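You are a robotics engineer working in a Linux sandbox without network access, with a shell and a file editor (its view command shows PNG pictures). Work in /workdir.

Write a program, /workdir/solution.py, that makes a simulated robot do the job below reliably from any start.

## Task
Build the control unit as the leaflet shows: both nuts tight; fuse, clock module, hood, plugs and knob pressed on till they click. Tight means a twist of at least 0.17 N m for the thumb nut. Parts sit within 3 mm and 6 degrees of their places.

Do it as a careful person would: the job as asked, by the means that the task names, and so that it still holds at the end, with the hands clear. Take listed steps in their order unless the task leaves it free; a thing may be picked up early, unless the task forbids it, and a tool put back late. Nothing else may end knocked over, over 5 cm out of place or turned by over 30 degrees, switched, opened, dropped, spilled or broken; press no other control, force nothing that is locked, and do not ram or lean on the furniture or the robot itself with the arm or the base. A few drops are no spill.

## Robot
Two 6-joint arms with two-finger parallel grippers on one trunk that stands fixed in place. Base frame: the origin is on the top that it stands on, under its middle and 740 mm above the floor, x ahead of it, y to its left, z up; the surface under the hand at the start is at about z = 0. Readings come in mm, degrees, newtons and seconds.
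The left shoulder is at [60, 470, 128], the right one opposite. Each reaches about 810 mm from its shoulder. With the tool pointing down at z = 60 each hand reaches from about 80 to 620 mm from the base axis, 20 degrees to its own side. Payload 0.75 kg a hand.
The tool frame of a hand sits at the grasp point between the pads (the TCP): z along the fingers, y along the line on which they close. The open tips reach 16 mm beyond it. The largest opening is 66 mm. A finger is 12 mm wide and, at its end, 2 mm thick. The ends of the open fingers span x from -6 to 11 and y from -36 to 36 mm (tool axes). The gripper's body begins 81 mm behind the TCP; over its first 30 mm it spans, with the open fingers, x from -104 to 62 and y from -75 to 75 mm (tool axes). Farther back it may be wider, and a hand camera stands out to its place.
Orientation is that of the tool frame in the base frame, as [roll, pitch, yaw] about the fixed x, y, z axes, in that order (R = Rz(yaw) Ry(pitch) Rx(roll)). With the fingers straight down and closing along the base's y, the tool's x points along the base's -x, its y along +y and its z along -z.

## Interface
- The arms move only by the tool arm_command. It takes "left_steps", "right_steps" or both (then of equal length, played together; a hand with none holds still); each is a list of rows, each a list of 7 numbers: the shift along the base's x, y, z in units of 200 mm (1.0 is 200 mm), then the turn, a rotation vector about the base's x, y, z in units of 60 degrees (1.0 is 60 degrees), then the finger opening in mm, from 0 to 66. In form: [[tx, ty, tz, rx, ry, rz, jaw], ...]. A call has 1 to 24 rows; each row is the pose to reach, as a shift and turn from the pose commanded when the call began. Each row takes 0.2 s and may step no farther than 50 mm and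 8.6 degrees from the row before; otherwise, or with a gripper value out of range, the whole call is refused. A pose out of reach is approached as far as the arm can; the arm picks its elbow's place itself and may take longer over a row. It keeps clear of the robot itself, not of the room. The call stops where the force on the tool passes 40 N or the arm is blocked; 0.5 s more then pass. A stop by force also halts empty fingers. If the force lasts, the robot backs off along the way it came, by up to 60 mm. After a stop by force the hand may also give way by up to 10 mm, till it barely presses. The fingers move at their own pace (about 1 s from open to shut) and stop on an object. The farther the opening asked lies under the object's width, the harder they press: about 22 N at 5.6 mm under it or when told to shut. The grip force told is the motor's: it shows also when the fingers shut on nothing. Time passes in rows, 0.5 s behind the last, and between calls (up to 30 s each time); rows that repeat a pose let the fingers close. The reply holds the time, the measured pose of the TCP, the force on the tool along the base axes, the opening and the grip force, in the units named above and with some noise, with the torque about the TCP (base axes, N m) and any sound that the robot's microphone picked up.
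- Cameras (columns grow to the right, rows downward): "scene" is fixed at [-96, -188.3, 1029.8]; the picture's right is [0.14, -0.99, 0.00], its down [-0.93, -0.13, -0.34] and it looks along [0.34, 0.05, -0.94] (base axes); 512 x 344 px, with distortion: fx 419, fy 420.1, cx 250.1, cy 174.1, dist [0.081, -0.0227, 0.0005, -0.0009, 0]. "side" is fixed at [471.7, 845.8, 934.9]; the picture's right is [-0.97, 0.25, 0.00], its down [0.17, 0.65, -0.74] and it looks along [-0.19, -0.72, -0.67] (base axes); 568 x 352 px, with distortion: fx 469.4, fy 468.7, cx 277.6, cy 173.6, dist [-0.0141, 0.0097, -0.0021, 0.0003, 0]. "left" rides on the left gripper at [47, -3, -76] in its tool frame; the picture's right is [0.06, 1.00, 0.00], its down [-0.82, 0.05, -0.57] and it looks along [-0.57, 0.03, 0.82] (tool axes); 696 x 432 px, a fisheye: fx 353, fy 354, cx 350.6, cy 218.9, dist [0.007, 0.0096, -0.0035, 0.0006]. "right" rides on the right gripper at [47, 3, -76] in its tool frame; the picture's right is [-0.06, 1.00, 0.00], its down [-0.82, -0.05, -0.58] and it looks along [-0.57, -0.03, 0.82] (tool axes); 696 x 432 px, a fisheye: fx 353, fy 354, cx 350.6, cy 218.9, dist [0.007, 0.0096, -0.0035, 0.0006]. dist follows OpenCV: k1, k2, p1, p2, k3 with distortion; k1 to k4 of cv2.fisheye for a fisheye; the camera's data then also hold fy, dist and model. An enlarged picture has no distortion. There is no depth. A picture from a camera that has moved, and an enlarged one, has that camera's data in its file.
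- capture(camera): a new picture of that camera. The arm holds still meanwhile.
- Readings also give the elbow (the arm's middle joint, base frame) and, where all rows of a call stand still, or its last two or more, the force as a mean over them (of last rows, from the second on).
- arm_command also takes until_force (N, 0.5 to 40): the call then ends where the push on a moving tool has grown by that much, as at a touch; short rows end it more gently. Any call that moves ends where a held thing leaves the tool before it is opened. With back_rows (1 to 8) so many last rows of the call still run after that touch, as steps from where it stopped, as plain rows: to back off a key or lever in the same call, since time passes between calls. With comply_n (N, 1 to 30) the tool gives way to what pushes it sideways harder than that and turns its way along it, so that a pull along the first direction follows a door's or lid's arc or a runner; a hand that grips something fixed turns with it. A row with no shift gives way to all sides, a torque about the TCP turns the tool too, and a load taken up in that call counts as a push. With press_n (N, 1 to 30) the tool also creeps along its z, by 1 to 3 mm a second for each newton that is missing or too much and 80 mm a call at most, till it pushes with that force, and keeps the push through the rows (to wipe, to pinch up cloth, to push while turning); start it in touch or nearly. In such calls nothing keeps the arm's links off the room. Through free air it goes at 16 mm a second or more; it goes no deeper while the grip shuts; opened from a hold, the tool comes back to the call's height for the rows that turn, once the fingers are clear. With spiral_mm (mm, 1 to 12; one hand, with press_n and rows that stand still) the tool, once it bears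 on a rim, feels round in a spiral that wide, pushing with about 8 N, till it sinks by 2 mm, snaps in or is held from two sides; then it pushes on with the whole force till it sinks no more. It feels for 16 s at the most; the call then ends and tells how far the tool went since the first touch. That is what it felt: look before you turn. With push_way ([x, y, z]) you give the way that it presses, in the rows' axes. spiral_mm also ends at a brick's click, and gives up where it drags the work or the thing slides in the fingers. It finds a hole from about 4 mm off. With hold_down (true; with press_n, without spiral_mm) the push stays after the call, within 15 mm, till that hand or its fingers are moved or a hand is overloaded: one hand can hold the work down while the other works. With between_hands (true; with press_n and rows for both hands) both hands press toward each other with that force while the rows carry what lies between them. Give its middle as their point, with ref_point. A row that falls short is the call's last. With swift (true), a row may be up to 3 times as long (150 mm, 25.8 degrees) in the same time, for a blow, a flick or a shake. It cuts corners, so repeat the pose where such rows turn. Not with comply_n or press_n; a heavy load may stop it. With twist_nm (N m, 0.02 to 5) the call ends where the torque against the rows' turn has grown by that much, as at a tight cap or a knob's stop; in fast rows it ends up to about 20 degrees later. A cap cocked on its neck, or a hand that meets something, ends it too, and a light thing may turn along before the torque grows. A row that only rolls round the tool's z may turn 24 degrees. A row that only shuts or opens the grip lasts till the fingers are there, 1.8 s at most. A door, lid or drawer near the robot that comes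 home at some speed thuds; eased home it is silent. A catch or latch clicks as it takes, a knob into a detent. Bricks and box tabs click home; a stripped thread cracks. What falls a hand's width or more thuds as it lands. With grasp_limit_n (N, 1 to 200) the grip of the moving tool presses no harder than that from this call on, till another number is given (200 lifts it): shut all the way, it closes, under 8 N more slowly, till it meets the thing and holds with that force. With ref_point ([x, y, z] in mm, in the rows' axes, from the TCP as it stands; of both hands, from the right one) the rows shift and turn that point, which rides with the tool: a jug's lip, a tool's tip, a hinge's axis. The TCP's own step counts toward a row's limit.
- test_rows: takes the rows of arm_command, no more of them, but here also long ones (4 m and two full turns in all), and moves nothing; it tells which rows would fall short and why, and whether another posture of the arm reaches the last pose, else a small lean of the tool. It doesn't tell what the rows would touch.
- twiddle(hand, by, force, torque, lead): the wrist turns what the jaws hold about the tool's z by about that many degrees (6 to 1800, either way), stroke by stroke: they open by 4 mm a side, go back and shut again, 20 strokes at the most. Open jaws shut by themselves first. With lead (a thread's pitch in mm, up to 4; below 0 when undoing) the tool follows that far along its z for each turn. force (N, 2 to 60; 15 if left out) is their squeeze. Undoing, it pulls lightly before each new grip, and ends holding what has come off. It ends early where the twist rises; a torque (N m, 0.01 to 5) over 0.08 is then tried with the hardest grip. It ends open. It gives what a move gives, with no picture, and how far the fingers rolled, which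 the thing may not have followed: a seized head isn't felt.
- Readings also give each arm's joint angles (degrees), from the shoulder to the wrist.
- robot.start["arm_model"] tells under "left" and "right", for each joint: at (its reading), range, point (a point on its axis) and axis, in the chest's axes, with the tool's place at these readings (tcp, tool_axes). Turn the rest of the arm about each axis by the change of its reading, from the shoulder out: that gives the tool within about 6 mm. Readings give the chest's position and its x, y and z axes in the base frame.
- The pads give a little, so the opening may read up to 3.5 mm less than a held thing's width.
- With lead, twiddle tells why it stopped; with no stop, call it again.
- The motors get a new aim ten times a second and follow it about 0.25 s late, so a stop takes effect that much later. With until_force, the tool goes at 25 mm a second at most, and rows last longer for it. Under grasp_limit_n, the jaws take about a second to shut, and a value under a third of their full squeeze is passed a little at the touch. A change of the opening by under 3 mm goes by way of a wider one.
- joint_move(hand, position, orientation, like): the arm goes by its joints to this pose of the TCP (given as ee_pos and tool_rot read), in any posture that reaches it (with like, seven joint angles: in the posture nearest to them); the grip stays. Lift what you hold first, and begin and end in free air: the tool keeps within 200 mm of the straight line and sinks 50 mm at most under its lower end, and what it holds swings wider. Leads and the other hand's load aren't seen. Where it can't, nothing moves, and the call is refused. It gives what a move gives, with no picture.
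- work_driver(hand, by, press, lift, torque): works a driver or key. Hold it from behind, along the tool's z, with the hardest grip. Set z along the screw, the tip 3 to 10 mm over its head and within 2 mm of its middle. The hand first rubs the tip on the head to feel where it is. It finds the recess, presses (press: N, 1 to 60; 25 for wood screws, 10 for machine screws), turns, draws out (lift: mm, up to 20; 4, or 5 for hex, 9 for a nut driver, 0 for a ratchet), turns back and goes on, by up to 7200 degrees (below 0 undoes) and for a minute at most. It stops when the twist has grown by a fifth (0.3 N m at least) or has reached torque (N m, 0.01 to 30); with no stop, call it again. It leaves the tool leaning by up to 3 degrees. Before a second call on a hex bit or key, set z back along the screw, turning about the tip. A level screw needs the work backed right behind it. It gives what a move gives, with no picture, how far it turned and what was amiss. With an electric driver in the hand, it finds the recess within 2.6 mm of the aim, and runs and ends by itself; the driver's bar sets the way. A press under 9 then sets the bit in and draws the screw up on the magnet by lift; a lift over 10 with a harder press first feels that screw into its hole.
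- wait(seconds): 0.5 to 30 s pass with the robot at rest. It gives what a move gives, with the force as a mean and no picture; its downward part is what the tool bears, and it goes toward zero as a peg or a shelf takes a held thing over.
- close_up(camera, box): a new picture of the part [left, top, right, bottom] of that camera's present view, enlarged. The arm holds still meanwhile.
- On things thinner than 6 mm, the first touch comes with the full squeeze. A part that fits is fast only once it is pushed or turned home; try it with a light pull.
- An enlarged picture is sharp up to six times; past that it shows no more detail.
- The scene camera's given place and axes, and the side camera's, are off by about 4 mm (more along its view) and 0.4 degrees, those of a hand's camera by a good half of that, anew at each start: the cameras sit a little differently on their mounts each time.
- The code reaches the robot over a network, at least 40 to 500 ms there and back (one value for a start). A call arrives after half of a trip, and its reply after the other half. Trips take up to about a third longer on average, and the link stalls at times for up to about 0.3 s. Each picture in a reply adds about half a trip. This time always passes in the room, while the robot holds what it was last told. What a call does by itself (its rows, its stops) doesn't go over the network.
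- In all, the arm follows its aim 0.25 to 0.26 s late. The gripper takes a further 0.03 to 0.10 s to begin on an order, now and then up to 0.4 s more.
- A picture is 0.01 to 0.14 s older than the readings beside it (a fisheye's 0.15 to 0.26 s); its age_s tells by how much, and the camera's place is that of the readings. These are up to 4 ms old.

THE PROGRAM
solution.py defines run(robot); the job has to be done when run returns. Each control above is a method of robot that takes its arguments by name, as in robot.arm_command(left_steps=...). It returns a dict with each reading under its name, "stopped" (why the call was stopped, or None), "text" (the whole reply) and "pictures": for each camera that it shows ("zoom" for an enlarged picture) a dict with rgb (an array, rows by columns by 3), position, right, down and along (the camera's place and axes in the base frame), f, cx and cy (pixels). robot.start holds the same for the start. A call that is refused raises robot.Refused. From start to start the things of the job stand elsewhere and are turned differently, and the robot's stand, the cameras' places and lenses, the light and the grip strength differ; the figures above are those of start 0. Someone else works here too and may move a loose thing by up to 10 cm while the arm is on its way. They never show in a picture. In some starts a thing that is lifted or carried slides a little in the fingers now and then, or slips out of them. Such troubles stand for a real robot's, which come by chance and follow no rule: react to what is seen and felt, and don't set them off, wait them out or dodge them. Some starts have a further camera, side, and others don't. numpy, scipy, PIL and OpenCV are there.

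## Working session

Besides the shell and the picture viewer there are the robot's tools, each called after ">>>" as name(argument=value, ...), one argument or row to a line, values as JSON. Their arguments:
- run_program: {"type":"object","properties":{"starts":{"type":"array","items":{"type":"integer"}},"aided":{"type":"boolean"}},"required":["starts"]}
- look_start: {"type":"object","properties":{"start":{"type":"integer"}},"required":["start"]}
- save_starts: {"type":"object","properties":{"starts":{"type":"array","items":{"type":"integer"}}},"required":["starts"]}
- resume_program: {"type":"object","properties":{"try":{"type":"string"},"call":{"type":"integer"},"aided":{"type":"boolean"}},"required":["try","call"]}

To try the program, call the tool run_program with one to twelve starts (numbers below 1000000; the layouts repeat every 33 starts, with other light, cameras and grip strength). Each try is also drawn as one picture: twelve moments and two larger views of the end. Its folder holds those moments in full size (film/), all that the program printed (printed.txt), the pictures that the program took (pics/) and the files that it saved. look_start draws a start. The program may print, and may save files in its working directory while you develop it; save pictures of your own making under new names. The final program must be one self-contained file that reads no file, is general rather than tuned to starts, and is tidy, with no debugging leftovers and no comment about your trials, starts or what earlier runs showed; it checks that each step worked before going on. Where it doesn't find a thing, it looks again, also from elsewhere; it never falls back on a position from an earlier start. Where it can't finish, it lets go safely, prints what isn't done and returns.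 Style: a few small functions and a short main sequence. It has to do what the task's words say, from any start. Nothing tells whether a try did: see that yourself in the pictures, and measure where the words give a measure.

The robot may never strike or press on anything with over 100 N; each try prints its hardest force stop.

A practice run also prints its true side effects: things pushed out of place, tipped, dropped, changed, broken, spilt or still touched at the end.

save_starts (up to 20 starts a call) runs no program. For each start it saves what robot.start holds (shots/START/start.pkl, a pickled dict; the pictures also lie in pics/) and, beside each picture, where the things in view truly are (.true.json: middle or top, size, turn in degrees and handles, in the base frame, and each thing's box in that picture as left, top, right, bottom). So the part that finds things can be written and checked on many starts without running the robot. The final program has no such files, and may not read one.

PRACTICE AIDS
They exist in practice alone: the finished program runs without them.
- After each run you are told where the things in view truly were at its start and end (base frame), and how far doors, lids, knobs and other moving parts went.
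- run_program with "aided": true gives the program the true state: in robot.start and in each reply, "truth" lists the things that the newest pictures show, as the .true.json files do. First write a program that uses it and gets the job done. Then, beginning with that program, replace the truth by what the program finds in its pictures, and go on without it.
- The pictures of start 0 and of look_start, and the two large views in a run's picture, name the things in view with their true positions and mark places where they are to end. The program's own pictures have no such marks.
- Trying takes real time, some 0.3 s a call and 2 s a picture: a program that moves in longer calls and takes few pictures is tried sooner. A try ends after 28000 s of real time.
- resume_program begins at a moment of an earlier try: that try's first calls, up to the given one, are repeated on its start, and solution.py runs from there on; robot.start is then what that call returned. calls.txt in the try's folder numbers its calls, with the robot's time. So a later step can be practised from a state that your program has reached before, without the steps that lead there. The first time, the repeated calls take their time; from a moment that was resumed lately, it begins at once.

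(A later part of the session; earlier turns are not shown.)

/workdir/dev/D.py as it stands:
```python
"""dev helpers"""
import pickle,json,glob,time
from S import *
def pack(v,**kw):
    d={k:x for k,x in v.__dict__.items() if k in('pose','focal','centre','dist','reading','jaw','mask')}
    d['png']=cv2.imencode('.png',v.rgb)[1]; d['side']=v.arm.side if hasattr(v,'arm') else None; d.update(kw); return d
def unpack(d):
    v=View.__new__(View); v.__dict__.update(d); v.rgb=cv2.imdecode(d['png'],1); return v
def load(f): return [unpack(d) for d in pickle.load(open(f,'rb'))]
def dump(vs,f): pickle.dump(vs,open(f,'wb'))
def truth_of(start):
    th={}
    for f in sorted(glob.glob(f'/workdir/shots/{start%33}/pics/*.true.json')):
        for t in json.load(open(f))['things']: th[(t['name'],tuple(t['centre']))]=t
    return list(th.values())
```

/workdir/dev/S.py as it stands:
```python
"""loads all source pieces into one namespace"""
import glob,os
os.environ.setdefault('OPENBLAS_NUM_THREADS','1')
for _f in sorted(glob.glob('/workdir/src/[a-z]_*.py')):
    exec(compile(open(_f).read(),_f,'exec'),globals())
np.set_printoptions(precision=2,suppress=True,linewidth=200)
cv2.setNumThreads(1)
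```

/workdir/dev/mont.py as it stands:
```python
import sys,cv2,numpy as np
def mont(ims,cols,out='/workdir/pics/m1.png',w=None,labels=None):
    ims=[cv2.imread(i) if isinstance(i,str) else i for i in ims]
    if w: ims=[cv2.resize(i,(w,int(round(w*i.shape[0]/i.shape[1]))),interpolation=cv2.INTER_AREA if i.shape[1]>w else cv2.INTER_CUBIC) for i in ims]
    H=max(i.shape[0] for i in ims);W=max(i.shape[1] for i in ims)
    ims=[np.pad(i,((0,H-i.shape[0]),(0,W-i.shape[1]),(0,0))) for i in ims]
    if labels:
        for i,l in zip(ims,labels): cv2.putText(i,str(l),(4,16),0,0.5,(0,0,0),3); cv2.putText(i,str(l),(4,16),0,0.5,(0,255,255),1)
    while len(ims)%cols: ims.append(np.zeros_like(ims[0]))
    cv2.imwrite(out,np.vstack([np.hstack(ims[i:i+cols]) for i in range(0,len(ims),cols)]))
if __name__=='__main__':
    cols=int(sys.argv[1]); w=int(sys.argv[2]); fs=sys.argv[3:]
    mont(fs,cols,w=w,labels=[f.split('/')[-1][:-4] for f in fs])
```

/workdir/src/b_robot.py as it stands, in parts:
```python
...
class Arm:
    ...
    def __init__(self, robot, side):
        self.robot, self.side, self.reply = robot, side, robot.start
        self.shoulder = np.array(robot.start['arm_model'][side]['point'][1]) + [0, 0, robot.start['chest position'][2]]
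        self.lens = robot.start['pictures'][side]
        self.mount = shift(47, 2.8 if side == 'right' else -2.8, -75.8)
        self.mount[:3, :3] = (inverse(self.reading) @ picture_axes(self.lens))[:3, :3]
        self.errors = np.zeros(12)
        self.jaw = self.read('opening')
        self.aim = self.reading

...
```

>>> run_program(
  starts=[4,5,7,11,17],
  aided=true,
)

```text
start 4: the program ran to its end; ended at 525 s after 312 calls; force stops 0; side effects: none; picture: runs/005_start4/film.png
truly, at the start (base frame, mm): control unit base middle [264.0, -51.0, 36.0], turned -98.0 degrees; supply board middle [226.0, -240.0, 22.0], turned -88.0 degrees; logic board middle [304.0, -238.0, 21.0], turned -88.0 degrees; display board middle [56.0, -252.0, 23.0], turned 156.0 degrees; spacer middle [193.0, 269.0, 11.0], turned -74.0 degrees; spacer middle [389.0, 255.0, 23.0], turned -94.0 degrees; spacer middle [197.0, 189.0, 7.0], turned -92.0 degrees; spacer middle [335.0, 49.0, 11.0], turned 21.0 degrees; thumb nut middle [103.0, 100.0, 7.0], turned 169.0 degrees; thumb nut middle [364.0, -87.0, 7.0], turned -92.0 degrees; blade fuse middle [156.0, 33.0, 3.0], turned 70.0 degrees; clock module middle [291.0, 54.0, 7.0], turned 180.0 degrees; terminal plug middle [98.0, -61.0, 13.0], turned 79.0 degrees; terminal plug middle [382.0, 11.0, 13.0], turned 173.0 degrees; control knob middle [170.0, -171.0, 11.0], turned 142.0 degrees; control unit hood middle [315.0, -434.0, 38.0], turned 109.0 degrees
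truly, at the end (base frame, mm): control unit base middle [264.0, -51.0, 36.0], turned -98.0 degrees; supply board middle [226.0, -240.0, 22.0], turned -88.0 degrees; logic board middle [304.0, -238.0, 21.0], turned -88.0 degrees; display board middle [56.0, -252.0, 23.0], turned 156.0 degrees; spacer middle [193.0, 269.0, 11.0], turned -74.0 degrees; spacer middle [389.0, 255.0, 23.0], turned -94.0 degrees; spacer middle [197.0, 189.0, 7.0], turned -92.0 degrees; spacer middle [335.0, 49.0, 11.0], turned 21.0 degrees; thumb nut middle [103.0, 100.0, 7.0], turned 169.0 degrees; thumb nut middle [364.0, -87.0, 7.0], turned -92.0 degrees; blade fuse middle [156.0, 33.0, 3.0], turned 70.0 degrees; clock module middle [291.0, 54.0, 7.0], turned 180.0 degrees; terminal plug middle [98.0, -61.0, 13.0], turned 79.0 degrees; terminal plug middle [382.0, 11.0, 13.0], turned 173.0 degrees; control knob middle [170.0, -171.0, 11.0], turned 142.0 degrees; control unit hood middle [315.0, -434.0, 38.0], turned 109.0 degrees
survey 160.97902750968933 86.9
calibration [[ 0.73 -0.03 -0.01 -1.39  2.43 -0.9  -0.38  1.42  0.83 -0.02 -0.01 -0.03]
 [ 1.14 -0.15  0.08 -2.43  0.29  2.26  1.09  0.61 -2.21  0.12  0.03  0.03]] 1513 2433
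cal cpu 7.764075422000001
48

start 5: the program ran to its end; ended at 424 s after 246 calls; force stops 0; side effects: none; picture: runs/005_start5/film.png
truly, at the start (base frame, mm): control unit base middle [364.0, -66.0, 36.0], turned -172.0 degrees; supply board middle [243.0, -183.0, 9.0], turned 18.0 degrees; logic board middle [393.0, -305.0, 21.0], turned -90.0 degrees; display board middle [144.0, -289.0, 18.0], turned 0.0 degrees; spacer middle [142.0, -19.0, 11.0], turned 8.0 degrees; spacer middle [362.0, -154.0, 11.0], turned 152.0 degrees; spacer middle [269.0, 170.0, 7.0], turned -2.0 degrees; spacer middle [455.0, 198.0, 11.0], turned 92.0 degrees; thumb nut middle [131.0, 116.0, 7.0], turned -150.0 degrees; thumb nut middle [430.0, -172.0, 7.0], turned 84.0 degrees; blade fuse middle [174.0, -50.0, 3.0], turned -113.0 degrees; clock module middle [515.0, 190.0, 9.0], turned 65.0 degrees; terminal plug middle [510.0, 103.0, 13.0], turned -146.0 degrees; terminal plug middle [408.0, 176.0, 10.0], turned -79.0 degrees; control knob middle [324.0, 106.0, 22.0], turned 97.0 degrees; control unit hood middle [292.0, -522.0, 38.0], turned -101.0 degrees
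truly, at the end (base frame, mm): control unit base middle [364.0, -66.0, 36.0], turned -172.0 degrees; supply board middle [243.0, -183.0, 9.0], turned 18.0 degrees; logic board middle [393.0, -305.0, 21.0], turned -90.0 degrees; display board middle [144.0, -289.0, 18.0], turned 0.0 degrees; spacer middle [142.0, -19.0, 11.0], turned 8.0 degrees; spacer middle [362.0, -154.0, 11.0], turned 152.0 degrees; spacer middle [269.0, 170.0, 7.0], turned -2.0 degrees; spacer middle [455.0, 198.0, 11.0], turned 92.0 degrees; thumb nut middle [131.0, 116.0, 7.0], turned -150.0 degrees; thumb nut middle [430.0, -172.0, 7.0], turned 84.0 degrees; blade fuse middle [174.0, -50.0, 3.0], turned -113.0 degrees; clock module middle [515.0, 190.0, 9.0], turned 65.0 degrees; terminal plug middle [510.0, 103.0, 13.0], turned -146.0 degrees; terminal plug middle [408.0, 176.0, 10.0], turned -79.0 degrees; control knob middle [324.0, 106.0, 22.0], turned 97.0 degrees; control unit hood middle [292.0, -522.0, 38.0], turned -101.0 degrees
survey 167.31364488601685 86.8
calibration [[ 0.17  0.28 -0.46  1.07  1.9   3.5  -0.69 -1.01  2.18  0.06  0.06  0.09]
 [-0.17 -0.11  0.25  1.78 -1.39  4.17 -3.73  1.01 -0.52 -0.11  0.01  0.03]] 1929 3183
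cal cpu 10.053598675
36

start 7: the program crashed; ended at 3 s after 2 calls; force stops 0; side effects: none; picture: runs/005_start7/film.png
truly, at the start (base frame, mm): control unit base middle [292.0, -48.0, 36.0], turned 90.0 degrees; supply board middle [92.0, -253.0, 9.0], turned 154.0 degrees; logic board middle [410.0, -342.0, 16.0], turned 94.0 degrees; display board middle [152.0, -43.0, 16.0], turned 58.0 degrees; spacer middle [159.0, 158.0, 11.0], turned 81.0 degrees; spacer middle [431.0, 44.0, 11.0], turned -54.0 degrees; spacer middle [198.0, 259.0, 7.0], turned -178.0 degrees; spacer middle [321.0, 107.0, 25.0], turned -136.0 degrees; thumb nut middle [495.0, 198.0, 7.0], turned -76.0 degrees; thumb nut middle [244.0, -204.0, 15.0], turned 156.0 degrees; blade fuse middle [414.0, -70.0, 3.0], turned 48.0 degrees; clock module middle [377.0, -127.0, 9.0], turned -168.0 degrees; terminal plug middle [95.0, 172.0, 13.0], turned -170.0 degrees; terminal plug middle [388.0, 25.0, 13.0], turned -92.0 degrees; control knob middle [187.0, 131.0, 11.0], turned -98.0 degrees; control unit hood middle [275.0, -441.0, 38.0], turned 94.0 degrees
truly, at the end (base frame, mm): control unit base middle [292.0, -48.0, 36.0], turned 90.0 degrees; supply board middle [92.0, -253.0, 9.0], turned 154.0 degrees; logic board middle [410.0, -342.0, 16.0], turned 94.0 degrees; display board middle [152.0, -43.0, 16.0], turned 58.0 degrees; spacer middle [159.0, 158.0, 11.0], turned 81.0 degrees; spacer middle [431.0, 44.0, 11.0], turned -54.0 degrees; spacer middle [198.0, 259.0, 7.0], turned -178.0 degrees; spacer middle [321.0, 107.0, 25.0], turned -136.0 degrees; thumb nut middle [495.0, 198.0, 7.0], turned -76.0 degrees; thumb nut middle [244.0, -204.0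, 15.0], turned 156.0 degrees; blade fuse middle [414.0, -70.0, 3.0], turned 48.0 degrees; clock module middle [377.0, -127.0, 9.0], turned -168.0 degrees; terminal plug middle [95.0, 172.0, 13.0], turned -170.0 degrees; terminal plug middle [388.0, 25.0, 13.0], turned -92.0 degrees; control knob middle [187.0, 131.0, 11.0], turned -98.0 degrees; control unit hood middle [275.0, -441.0, 38.0], turned 94.0 degrees
Traceback (most recent call last):
  File "solution.py", line 6, in run
    t=time.time(); views=survey(arms); print('survey',time.time()-t,arms[1].reply['clock'])
                         ~~~~~~^^^^^^
  File "/workdir/src/c_survey.py", line 24, in survey
    park(arm)
    ~~~~^^^^^
  File "/workdir/src/c_survey.py", line 17, in park
    arm.swing(tool_pose(PARKED[arm.side][:3], *PARKED[arm.side][3:]))
    ~~~~~~~~~^^^^^^^^^^^^^^^^^^^^^^^^^^^^^^^^^^^^^^^^^^^^^^^^^^^^^^^^
  File "/workdir/src/b_robot.py", line 108, in swing
    self.follow(lambda t: forward(self.shoulder, start + t * (end - start)), jaw)
    ~~~~~~~~~~~^^^^^^^^^^^^^^^^^^^^^^^^^^^^^^^^^^^^^^^^^^^^^^^^^^^^^^^^^^^^^^^^^^
  File "/workdir/src/b_robot.py", line 102, in follow
    if self.play([gap(self.aim, pose) for pose in poses[first:first + 20]], jaw)['stopped']:
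       ~~~~~~~~~^^^^^^^^^^^^^^^^^^^^^^^^^^^^^^^^^^^^^^^^^^^^^^^^^^^^^^^^^^^^^^^^
  File "/workdir/src/b_robot.py", line 90, in play
    self.call('arm_command', **{f'{self.side}_steps': rows}, **options)
    ~~~~~~~~~^^^^^^^^^^^^^^^^^^^^^^^^^^^^^^^^^^^^^^^^^^^^^^^^^^^^^^^^^^
  File "/workdir/src/b_robot.py", line 83, in call
    self.reply = getattr(self.robot, control)(**options)
                 ~~~~~~~~~~~~~~~~~~~~~~~~~~~~^^^^^^^^^^^
Refused: 66.2 is not a number from 0 to 66

start 11: the program ran to its end; ended at 453 s after 220 calls; force stops 0; side effects: none; picture: runs/005_start11/film.png
truly, at the start (base frame, mm): control unit base middle [244.0, -46.0, 36.0], turned -94.0 degrees; supply board middle [146.0, -253.0, 9.0], turned 94.0 degrees; logic board middle [384.0, -203.0, 21.0], turned 92.0 degrees; display board middle [140.0, 9.0, 16.0], turned -115.0 degrees; spacer middle [480.0, 204.0, 11.0], turned 35.0 degrees; spacer middle [457.0, 116.0, 11.0], turned 95.0 degrees; spacer middle [323.0, -123.0, 11.0], turned 176.0 degrees; spacer middle [169.0, -111.0, 11.0], turned -150.0 degrees; thumb nut middle [141.0, 171.0, 7.0], turned 170.0 degrees; thumb nut middle [366.0, 239.0, 7.0], turned -73.0 degrees; blade fuse middle [419.0, 221.0, 3.0], turned 150.0 degrees; clock module middle [467.0, -211.0, 9.0], turned -141.0 degrees; terminal plug middle [349.0, -30.0, 13.0], turned 96.0 degrees; terminal plug middle [545.0, 240.0, 13.0], turned -24.0 degrees; control knob middle [397.0, -19.0, 8.0], turned -51.0 degrees; control unit hood middle [344.0, -459.0, 38.0], turned 163.0 degrees
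truly, at the end (base frame, mm): control unit base middle [244.0, -46.0, 36.0], turned -94.0 degrees; supply board middle [146.0, -253.0, 9.0], turned 94.0 degrees; logic board middle [384.0, -203.0, 21.0], turned 92.0 degrees; display board middle [140.0, 9.0, 16.0], turned -115.0 degrees; spacer middle [480.0, 204.0, 11.0], turned 35.0 degrees; spacer middle [457.0, 116.0, 11.0], turned 95.0 degrees; spacer middle [323.0, -123.0, 11.0], turned 176.0 degrees; spacer middle [169.0, -111.0, 11.0], turned -150.0 degrees; thumb nut middle [141.0, 171.0, 7.0], turned 170.0 degrees; thumb nut middle [366.0, 239.0, 7.0], turned -73.0 degrees; clock module middle [467.0, -211.0, 9.0], turned -141.0 degrees; terminal plug middle [349.0, -30.0, 13.0], turned 96.0 degrees; terminal plug middle [545.0, 240.0, 13.0], turned -24.0 degrees; control knob middle [397.0, -19.0, 8.0], turned -51.0 degrees; control unit hood middle [344.0, -459.0, 38.0], turned 163.0 degrees; buzzer middle [295.0, 285.0, 16.0], turned 0.0 degrees
survey 188.70120191574097 110.7
calibration [[-0.23  0.33 -0.17  1.75 -0.41 -0.88 -1.29  1.96  2.24 -0.02 -0.29 -0.24]
 [ 0.72  0.5  -0.58 -1.68 -1.17 -0.04 -1.91 -1.19 -1.09 -0.09 -0.25 -0.16]] 1105 2182
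cal cpu 9.509315801
31

start 17: the program ran to its end; ended at 539 s after 271 calls; force stops 0; side effects: none; picture: runs/005_start17/film.png
truly, at the start (base frame, mm): control unit base middle [265.0, -50.0, 36.0], turned -90.0 degrees; supply board middle [219.0, -277.0, 22.0], turned -96.0 degrees; logic board middle [297.0, -284.0, 21.0], turned -96.0 degrees; display board middle [47.0, -276.0, 18.0], turned -153.0 degrees; spacer middle [239.0, 69.0, 11.0], turned 112.0 degrees; spacer middle [268.0, -164.0, 11.0], turned 53.0 degrees; spacer middle [172.0, -6.0, 11.0], turned 180.0 degrees; spacer middle [326.0, -82.0, 11.0], turned 175.0 degrees; thumb nut middle [337.0, 169.0, 21.0], turned 12.0 degrees; thumb nut middle [369.0, -120.0, 7.0], turned 22.0 degrees; blade fuse middle [195.0, -65.0, 3.0], turned -67.0 degrees; clock module middle [451.0, 252.0, 9.0], turned 92.0 degrees; terminal plug middle [164.0, 120.0, 13.0], turned 9.0 degrees; terminal plug middle [143.0, -71.0, 13.0], turned -45.0 degrees; control knob middle [424.0, -147.0, 8.0], turned 74.0 degrees; control unit hood middle [341.0, -503.0, 38.0], turned -134.0 degrees
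truly, at the end (base frame, mm): control unit base middle [265.0, -50.0, 36.0], turned -90.0 degrees; supply board middle [219.0, -277.0, 22.0], turned -96.0 degrees; logic board middle [297.0, -284.0, 21.0], turned -96.0 degrees; display board middle [47.0, -276.0, 18.0], turned -153.0 degrees; spacer middle [239.0, 69.0, 11.0], turned 112.0 degrees; spacer middle [268.0, -164.0, 11.0], turned 53.0 degrees; spacer middle [172.0, -6.0, 11.0], turned 180.0 degrees; spacer middle [326.0, -82.0, 11.0], turned 175.0 degrees; thumb nut middle [337.0, 169.0, 21.0], turned 12.0 degrees; thumb nut middle [369.0, -120.0, 7.0], turned 22.0 degrees; blade fuse middle [195.0, -65.0, 3.0], turned -67.0 degrees; clock module middle [451.0, 252.0, 9.0], turned 92.0 degrees; terminal plug middle [164.0, 120.0, 13.0], turned 9.0 degrees; terminal plug middle [143.0, -71.0, 13.0], turned -45.0 degrees; control knob middle [424.0, -147.0, 8.0], turned 74.0 degrees; control unit hood middle [341.0, -503.0, 38.0], turned -134.0 degrees
survey 184.64041471481323 104.2
calibration [[-0.24  0.02 -0.01 -0.36 -1.53  0.21  0.07 -0.02 -0.05  0.19 -0.04 -0.02]
 [-0.62  0.29 -0.41  0.49  1.14 -0.6  -0.31  0.65  2.05 -0.06 -0.03 -0.03]] 1843 2966
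cal cpu 7.66677073
41
```

```bash
cd /workdir; sed -i "s/self.jaw = self.read('opening')/self.jaw = min(self.read('opening'), 66)/" src/b_robot.py
cat > dev/show.py <<'EOF'
import sys; sys.path.insert(0,'/workdir/dev')
from D import *
from mont import mont
name=sys.argv[1]; w=int(sys.argv[2]); cols=int(sys.argv[3]); ims=[];L=[]
for r in sys.argv[4:]:
    for i,v in enumerate(load(f'/workdir/runs/{r}/parts.pkl')):
        if any(n in v.name for n in name.split(',')): ims.append(v.rgb[...,::-1].copy()); L.append(f'{r[4:]}:{i} f{v.focal[0]:.0f}')
mont(ims,cols,w=w,labels=L)
EOF
python3 dev/show.py base,supply 620 3 005_start17
```

```text
(no output)
```

View /workdir/pics/m1.png

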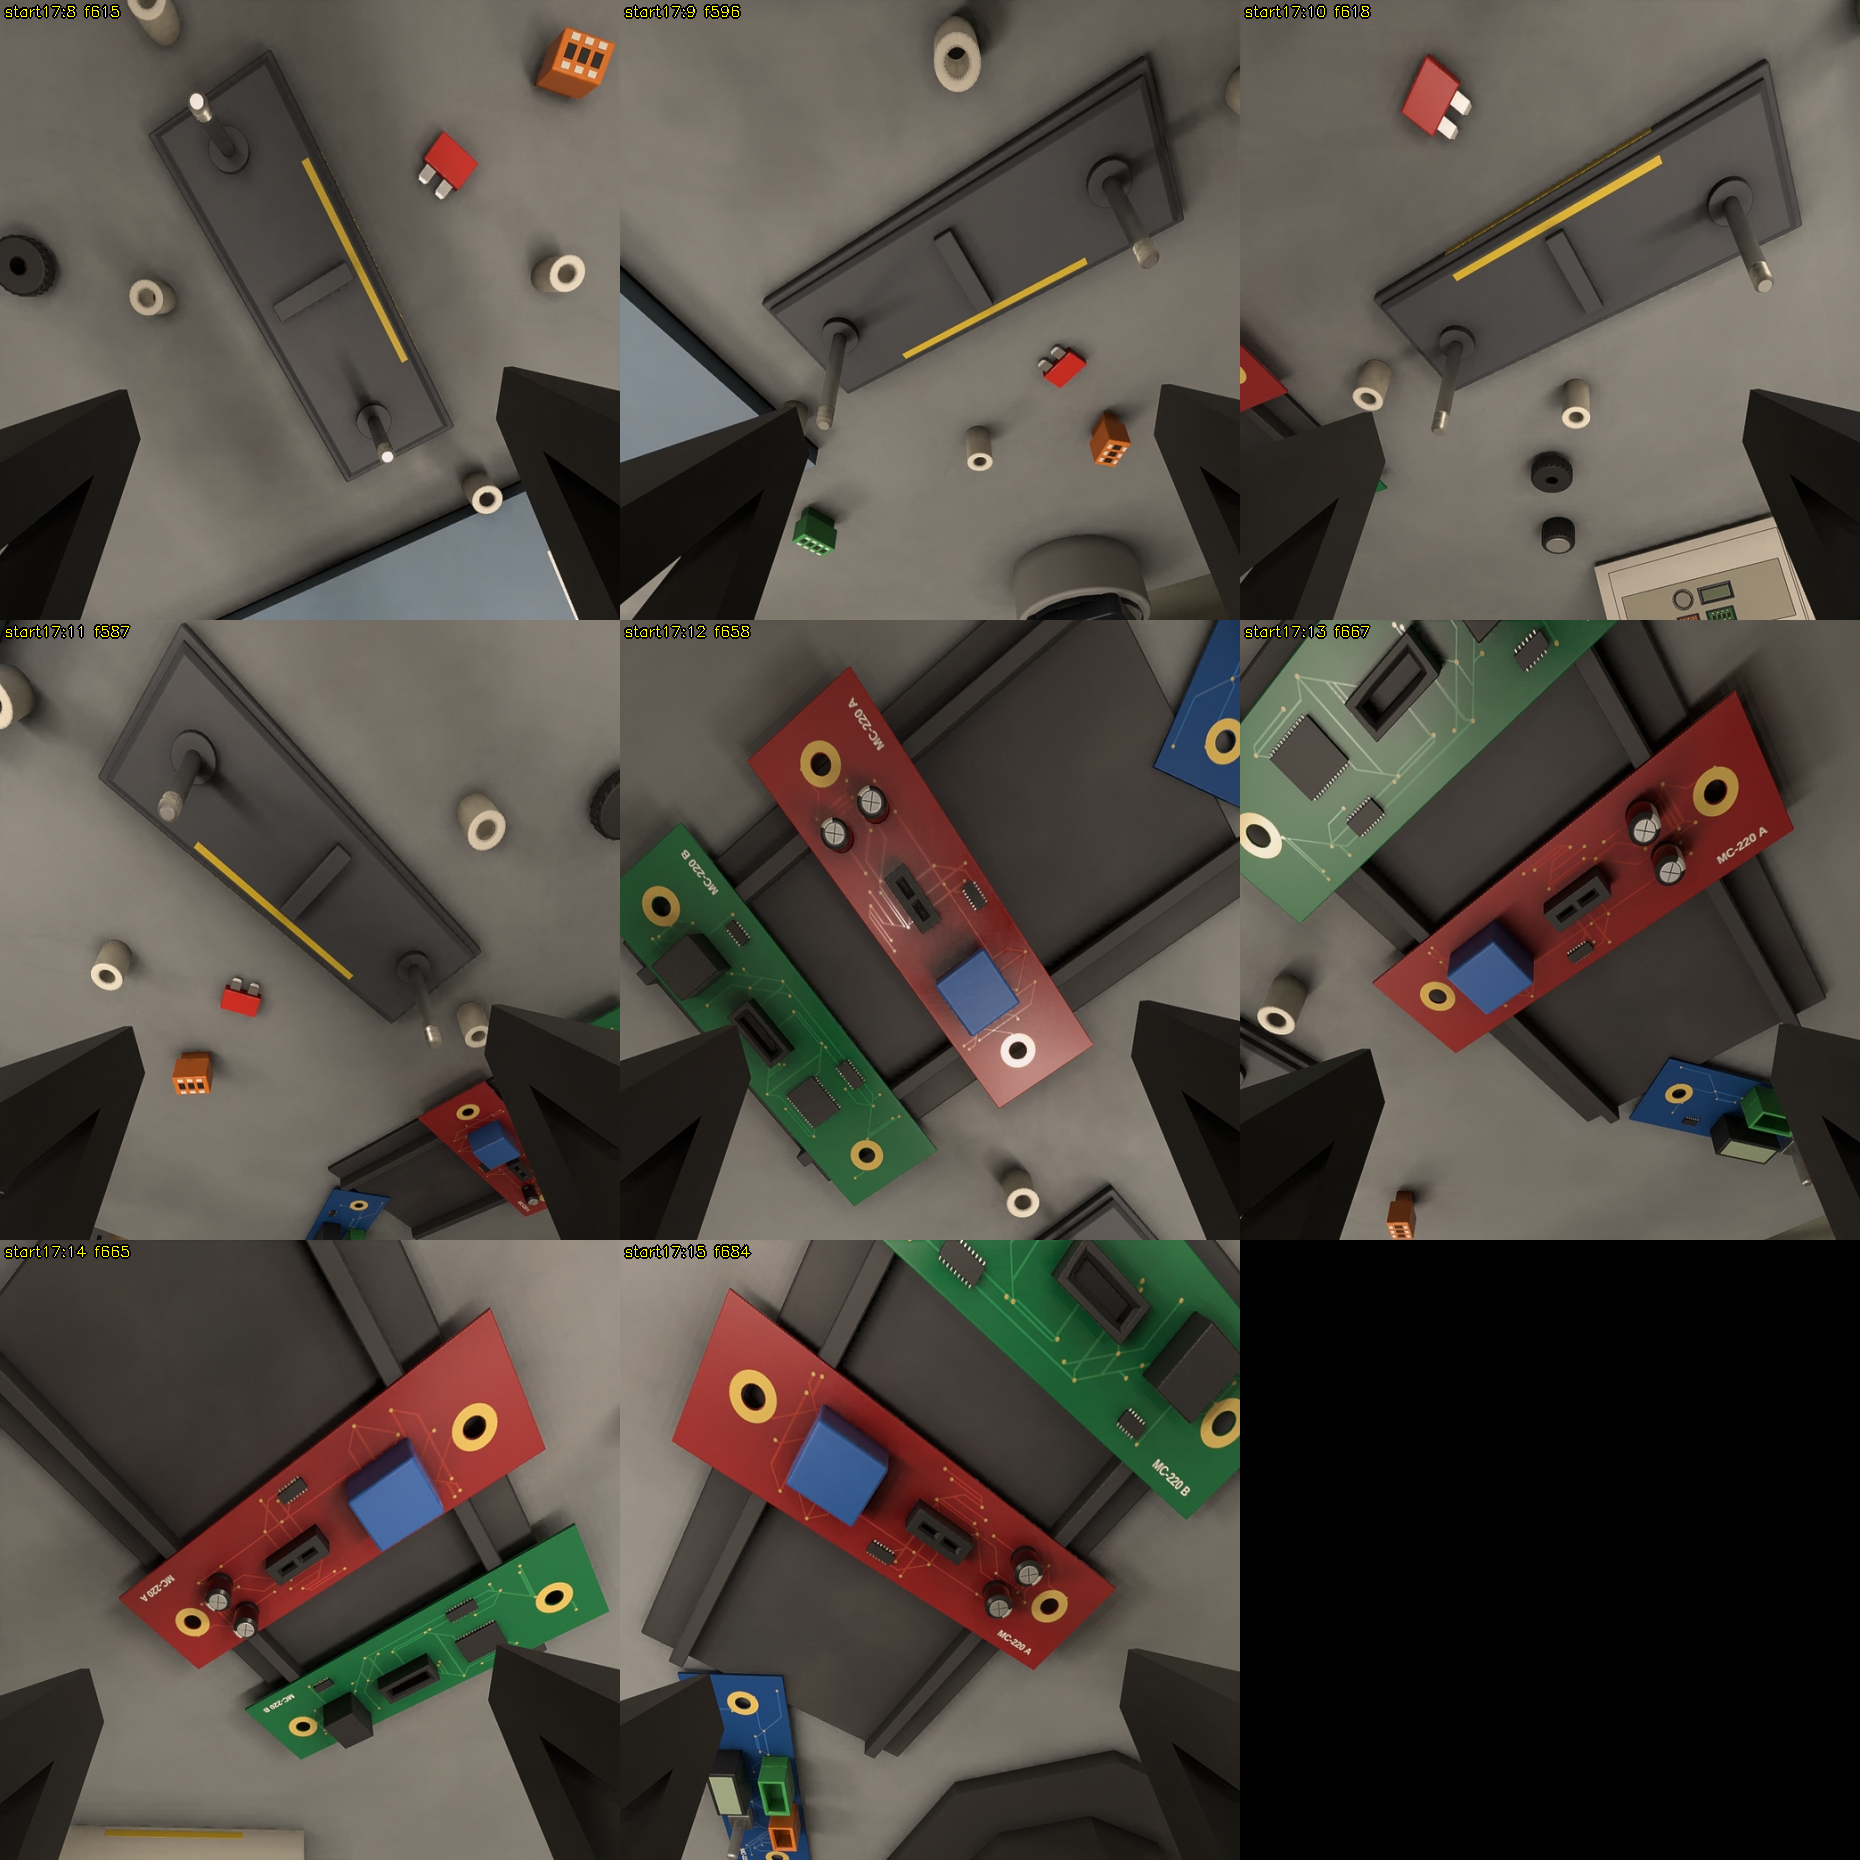

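```bash
cd /workdir; python3 dev/show.py nut,knob 320 6 005_start11 005_start4; cp pics/m1.png pics/m2.png;  python3 dev/show.py plug,clock,fuse 320 6 005_start5 005_start4
```

```text
(no output)
```

View /workdir/pics/m2.png

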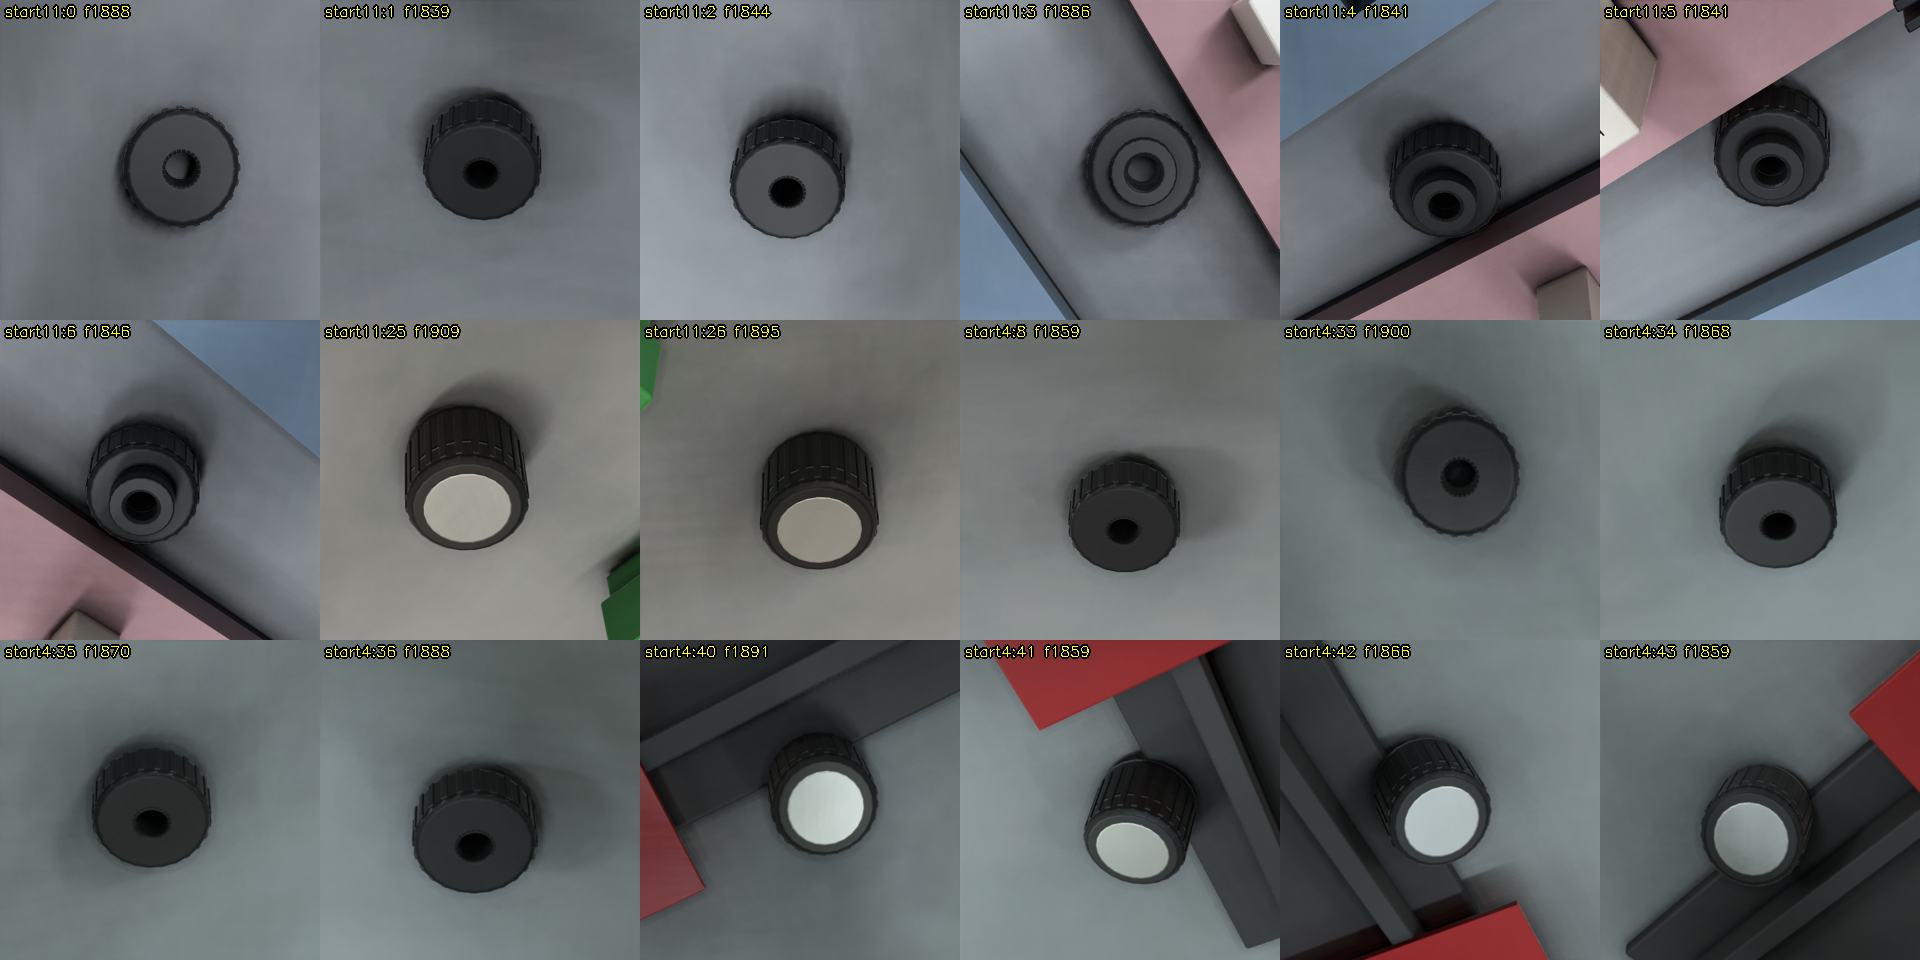

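View /workdir/pics/m1.png

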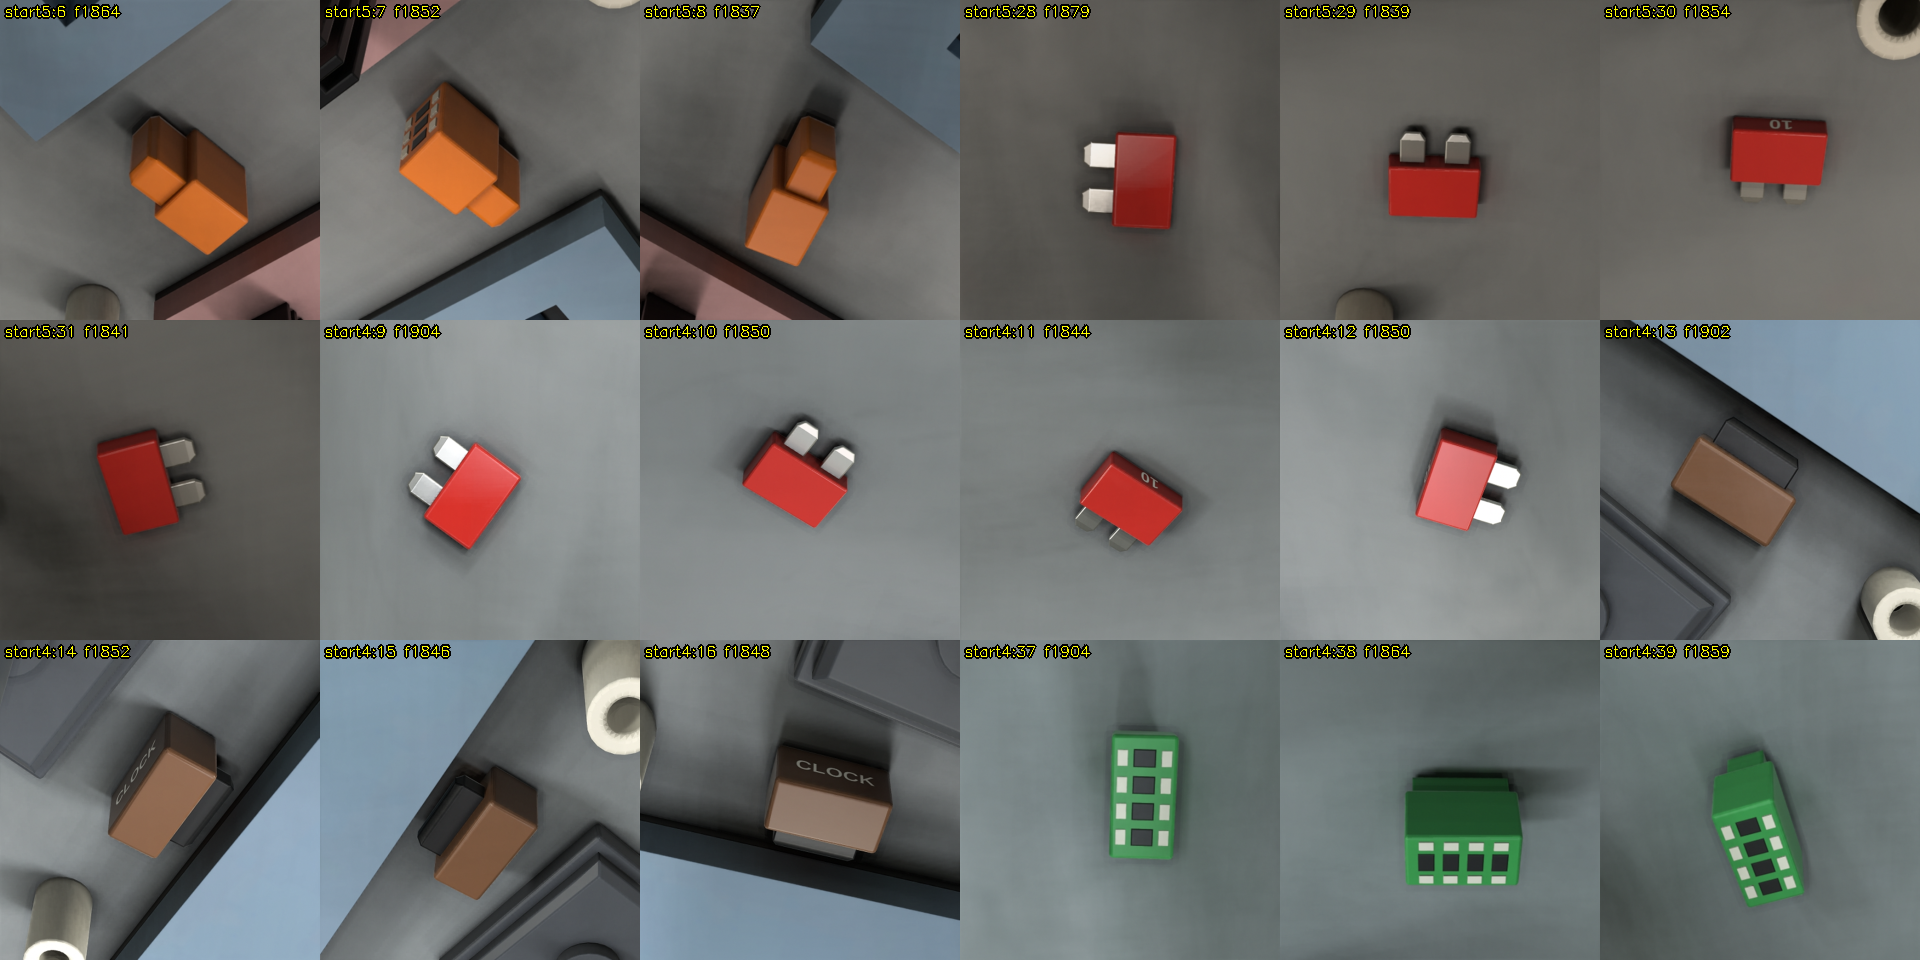

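```bash
cd /workdir; python3 dev/show.py display,hood,logic 480 4 005_start11
```

```text
(no output)
```

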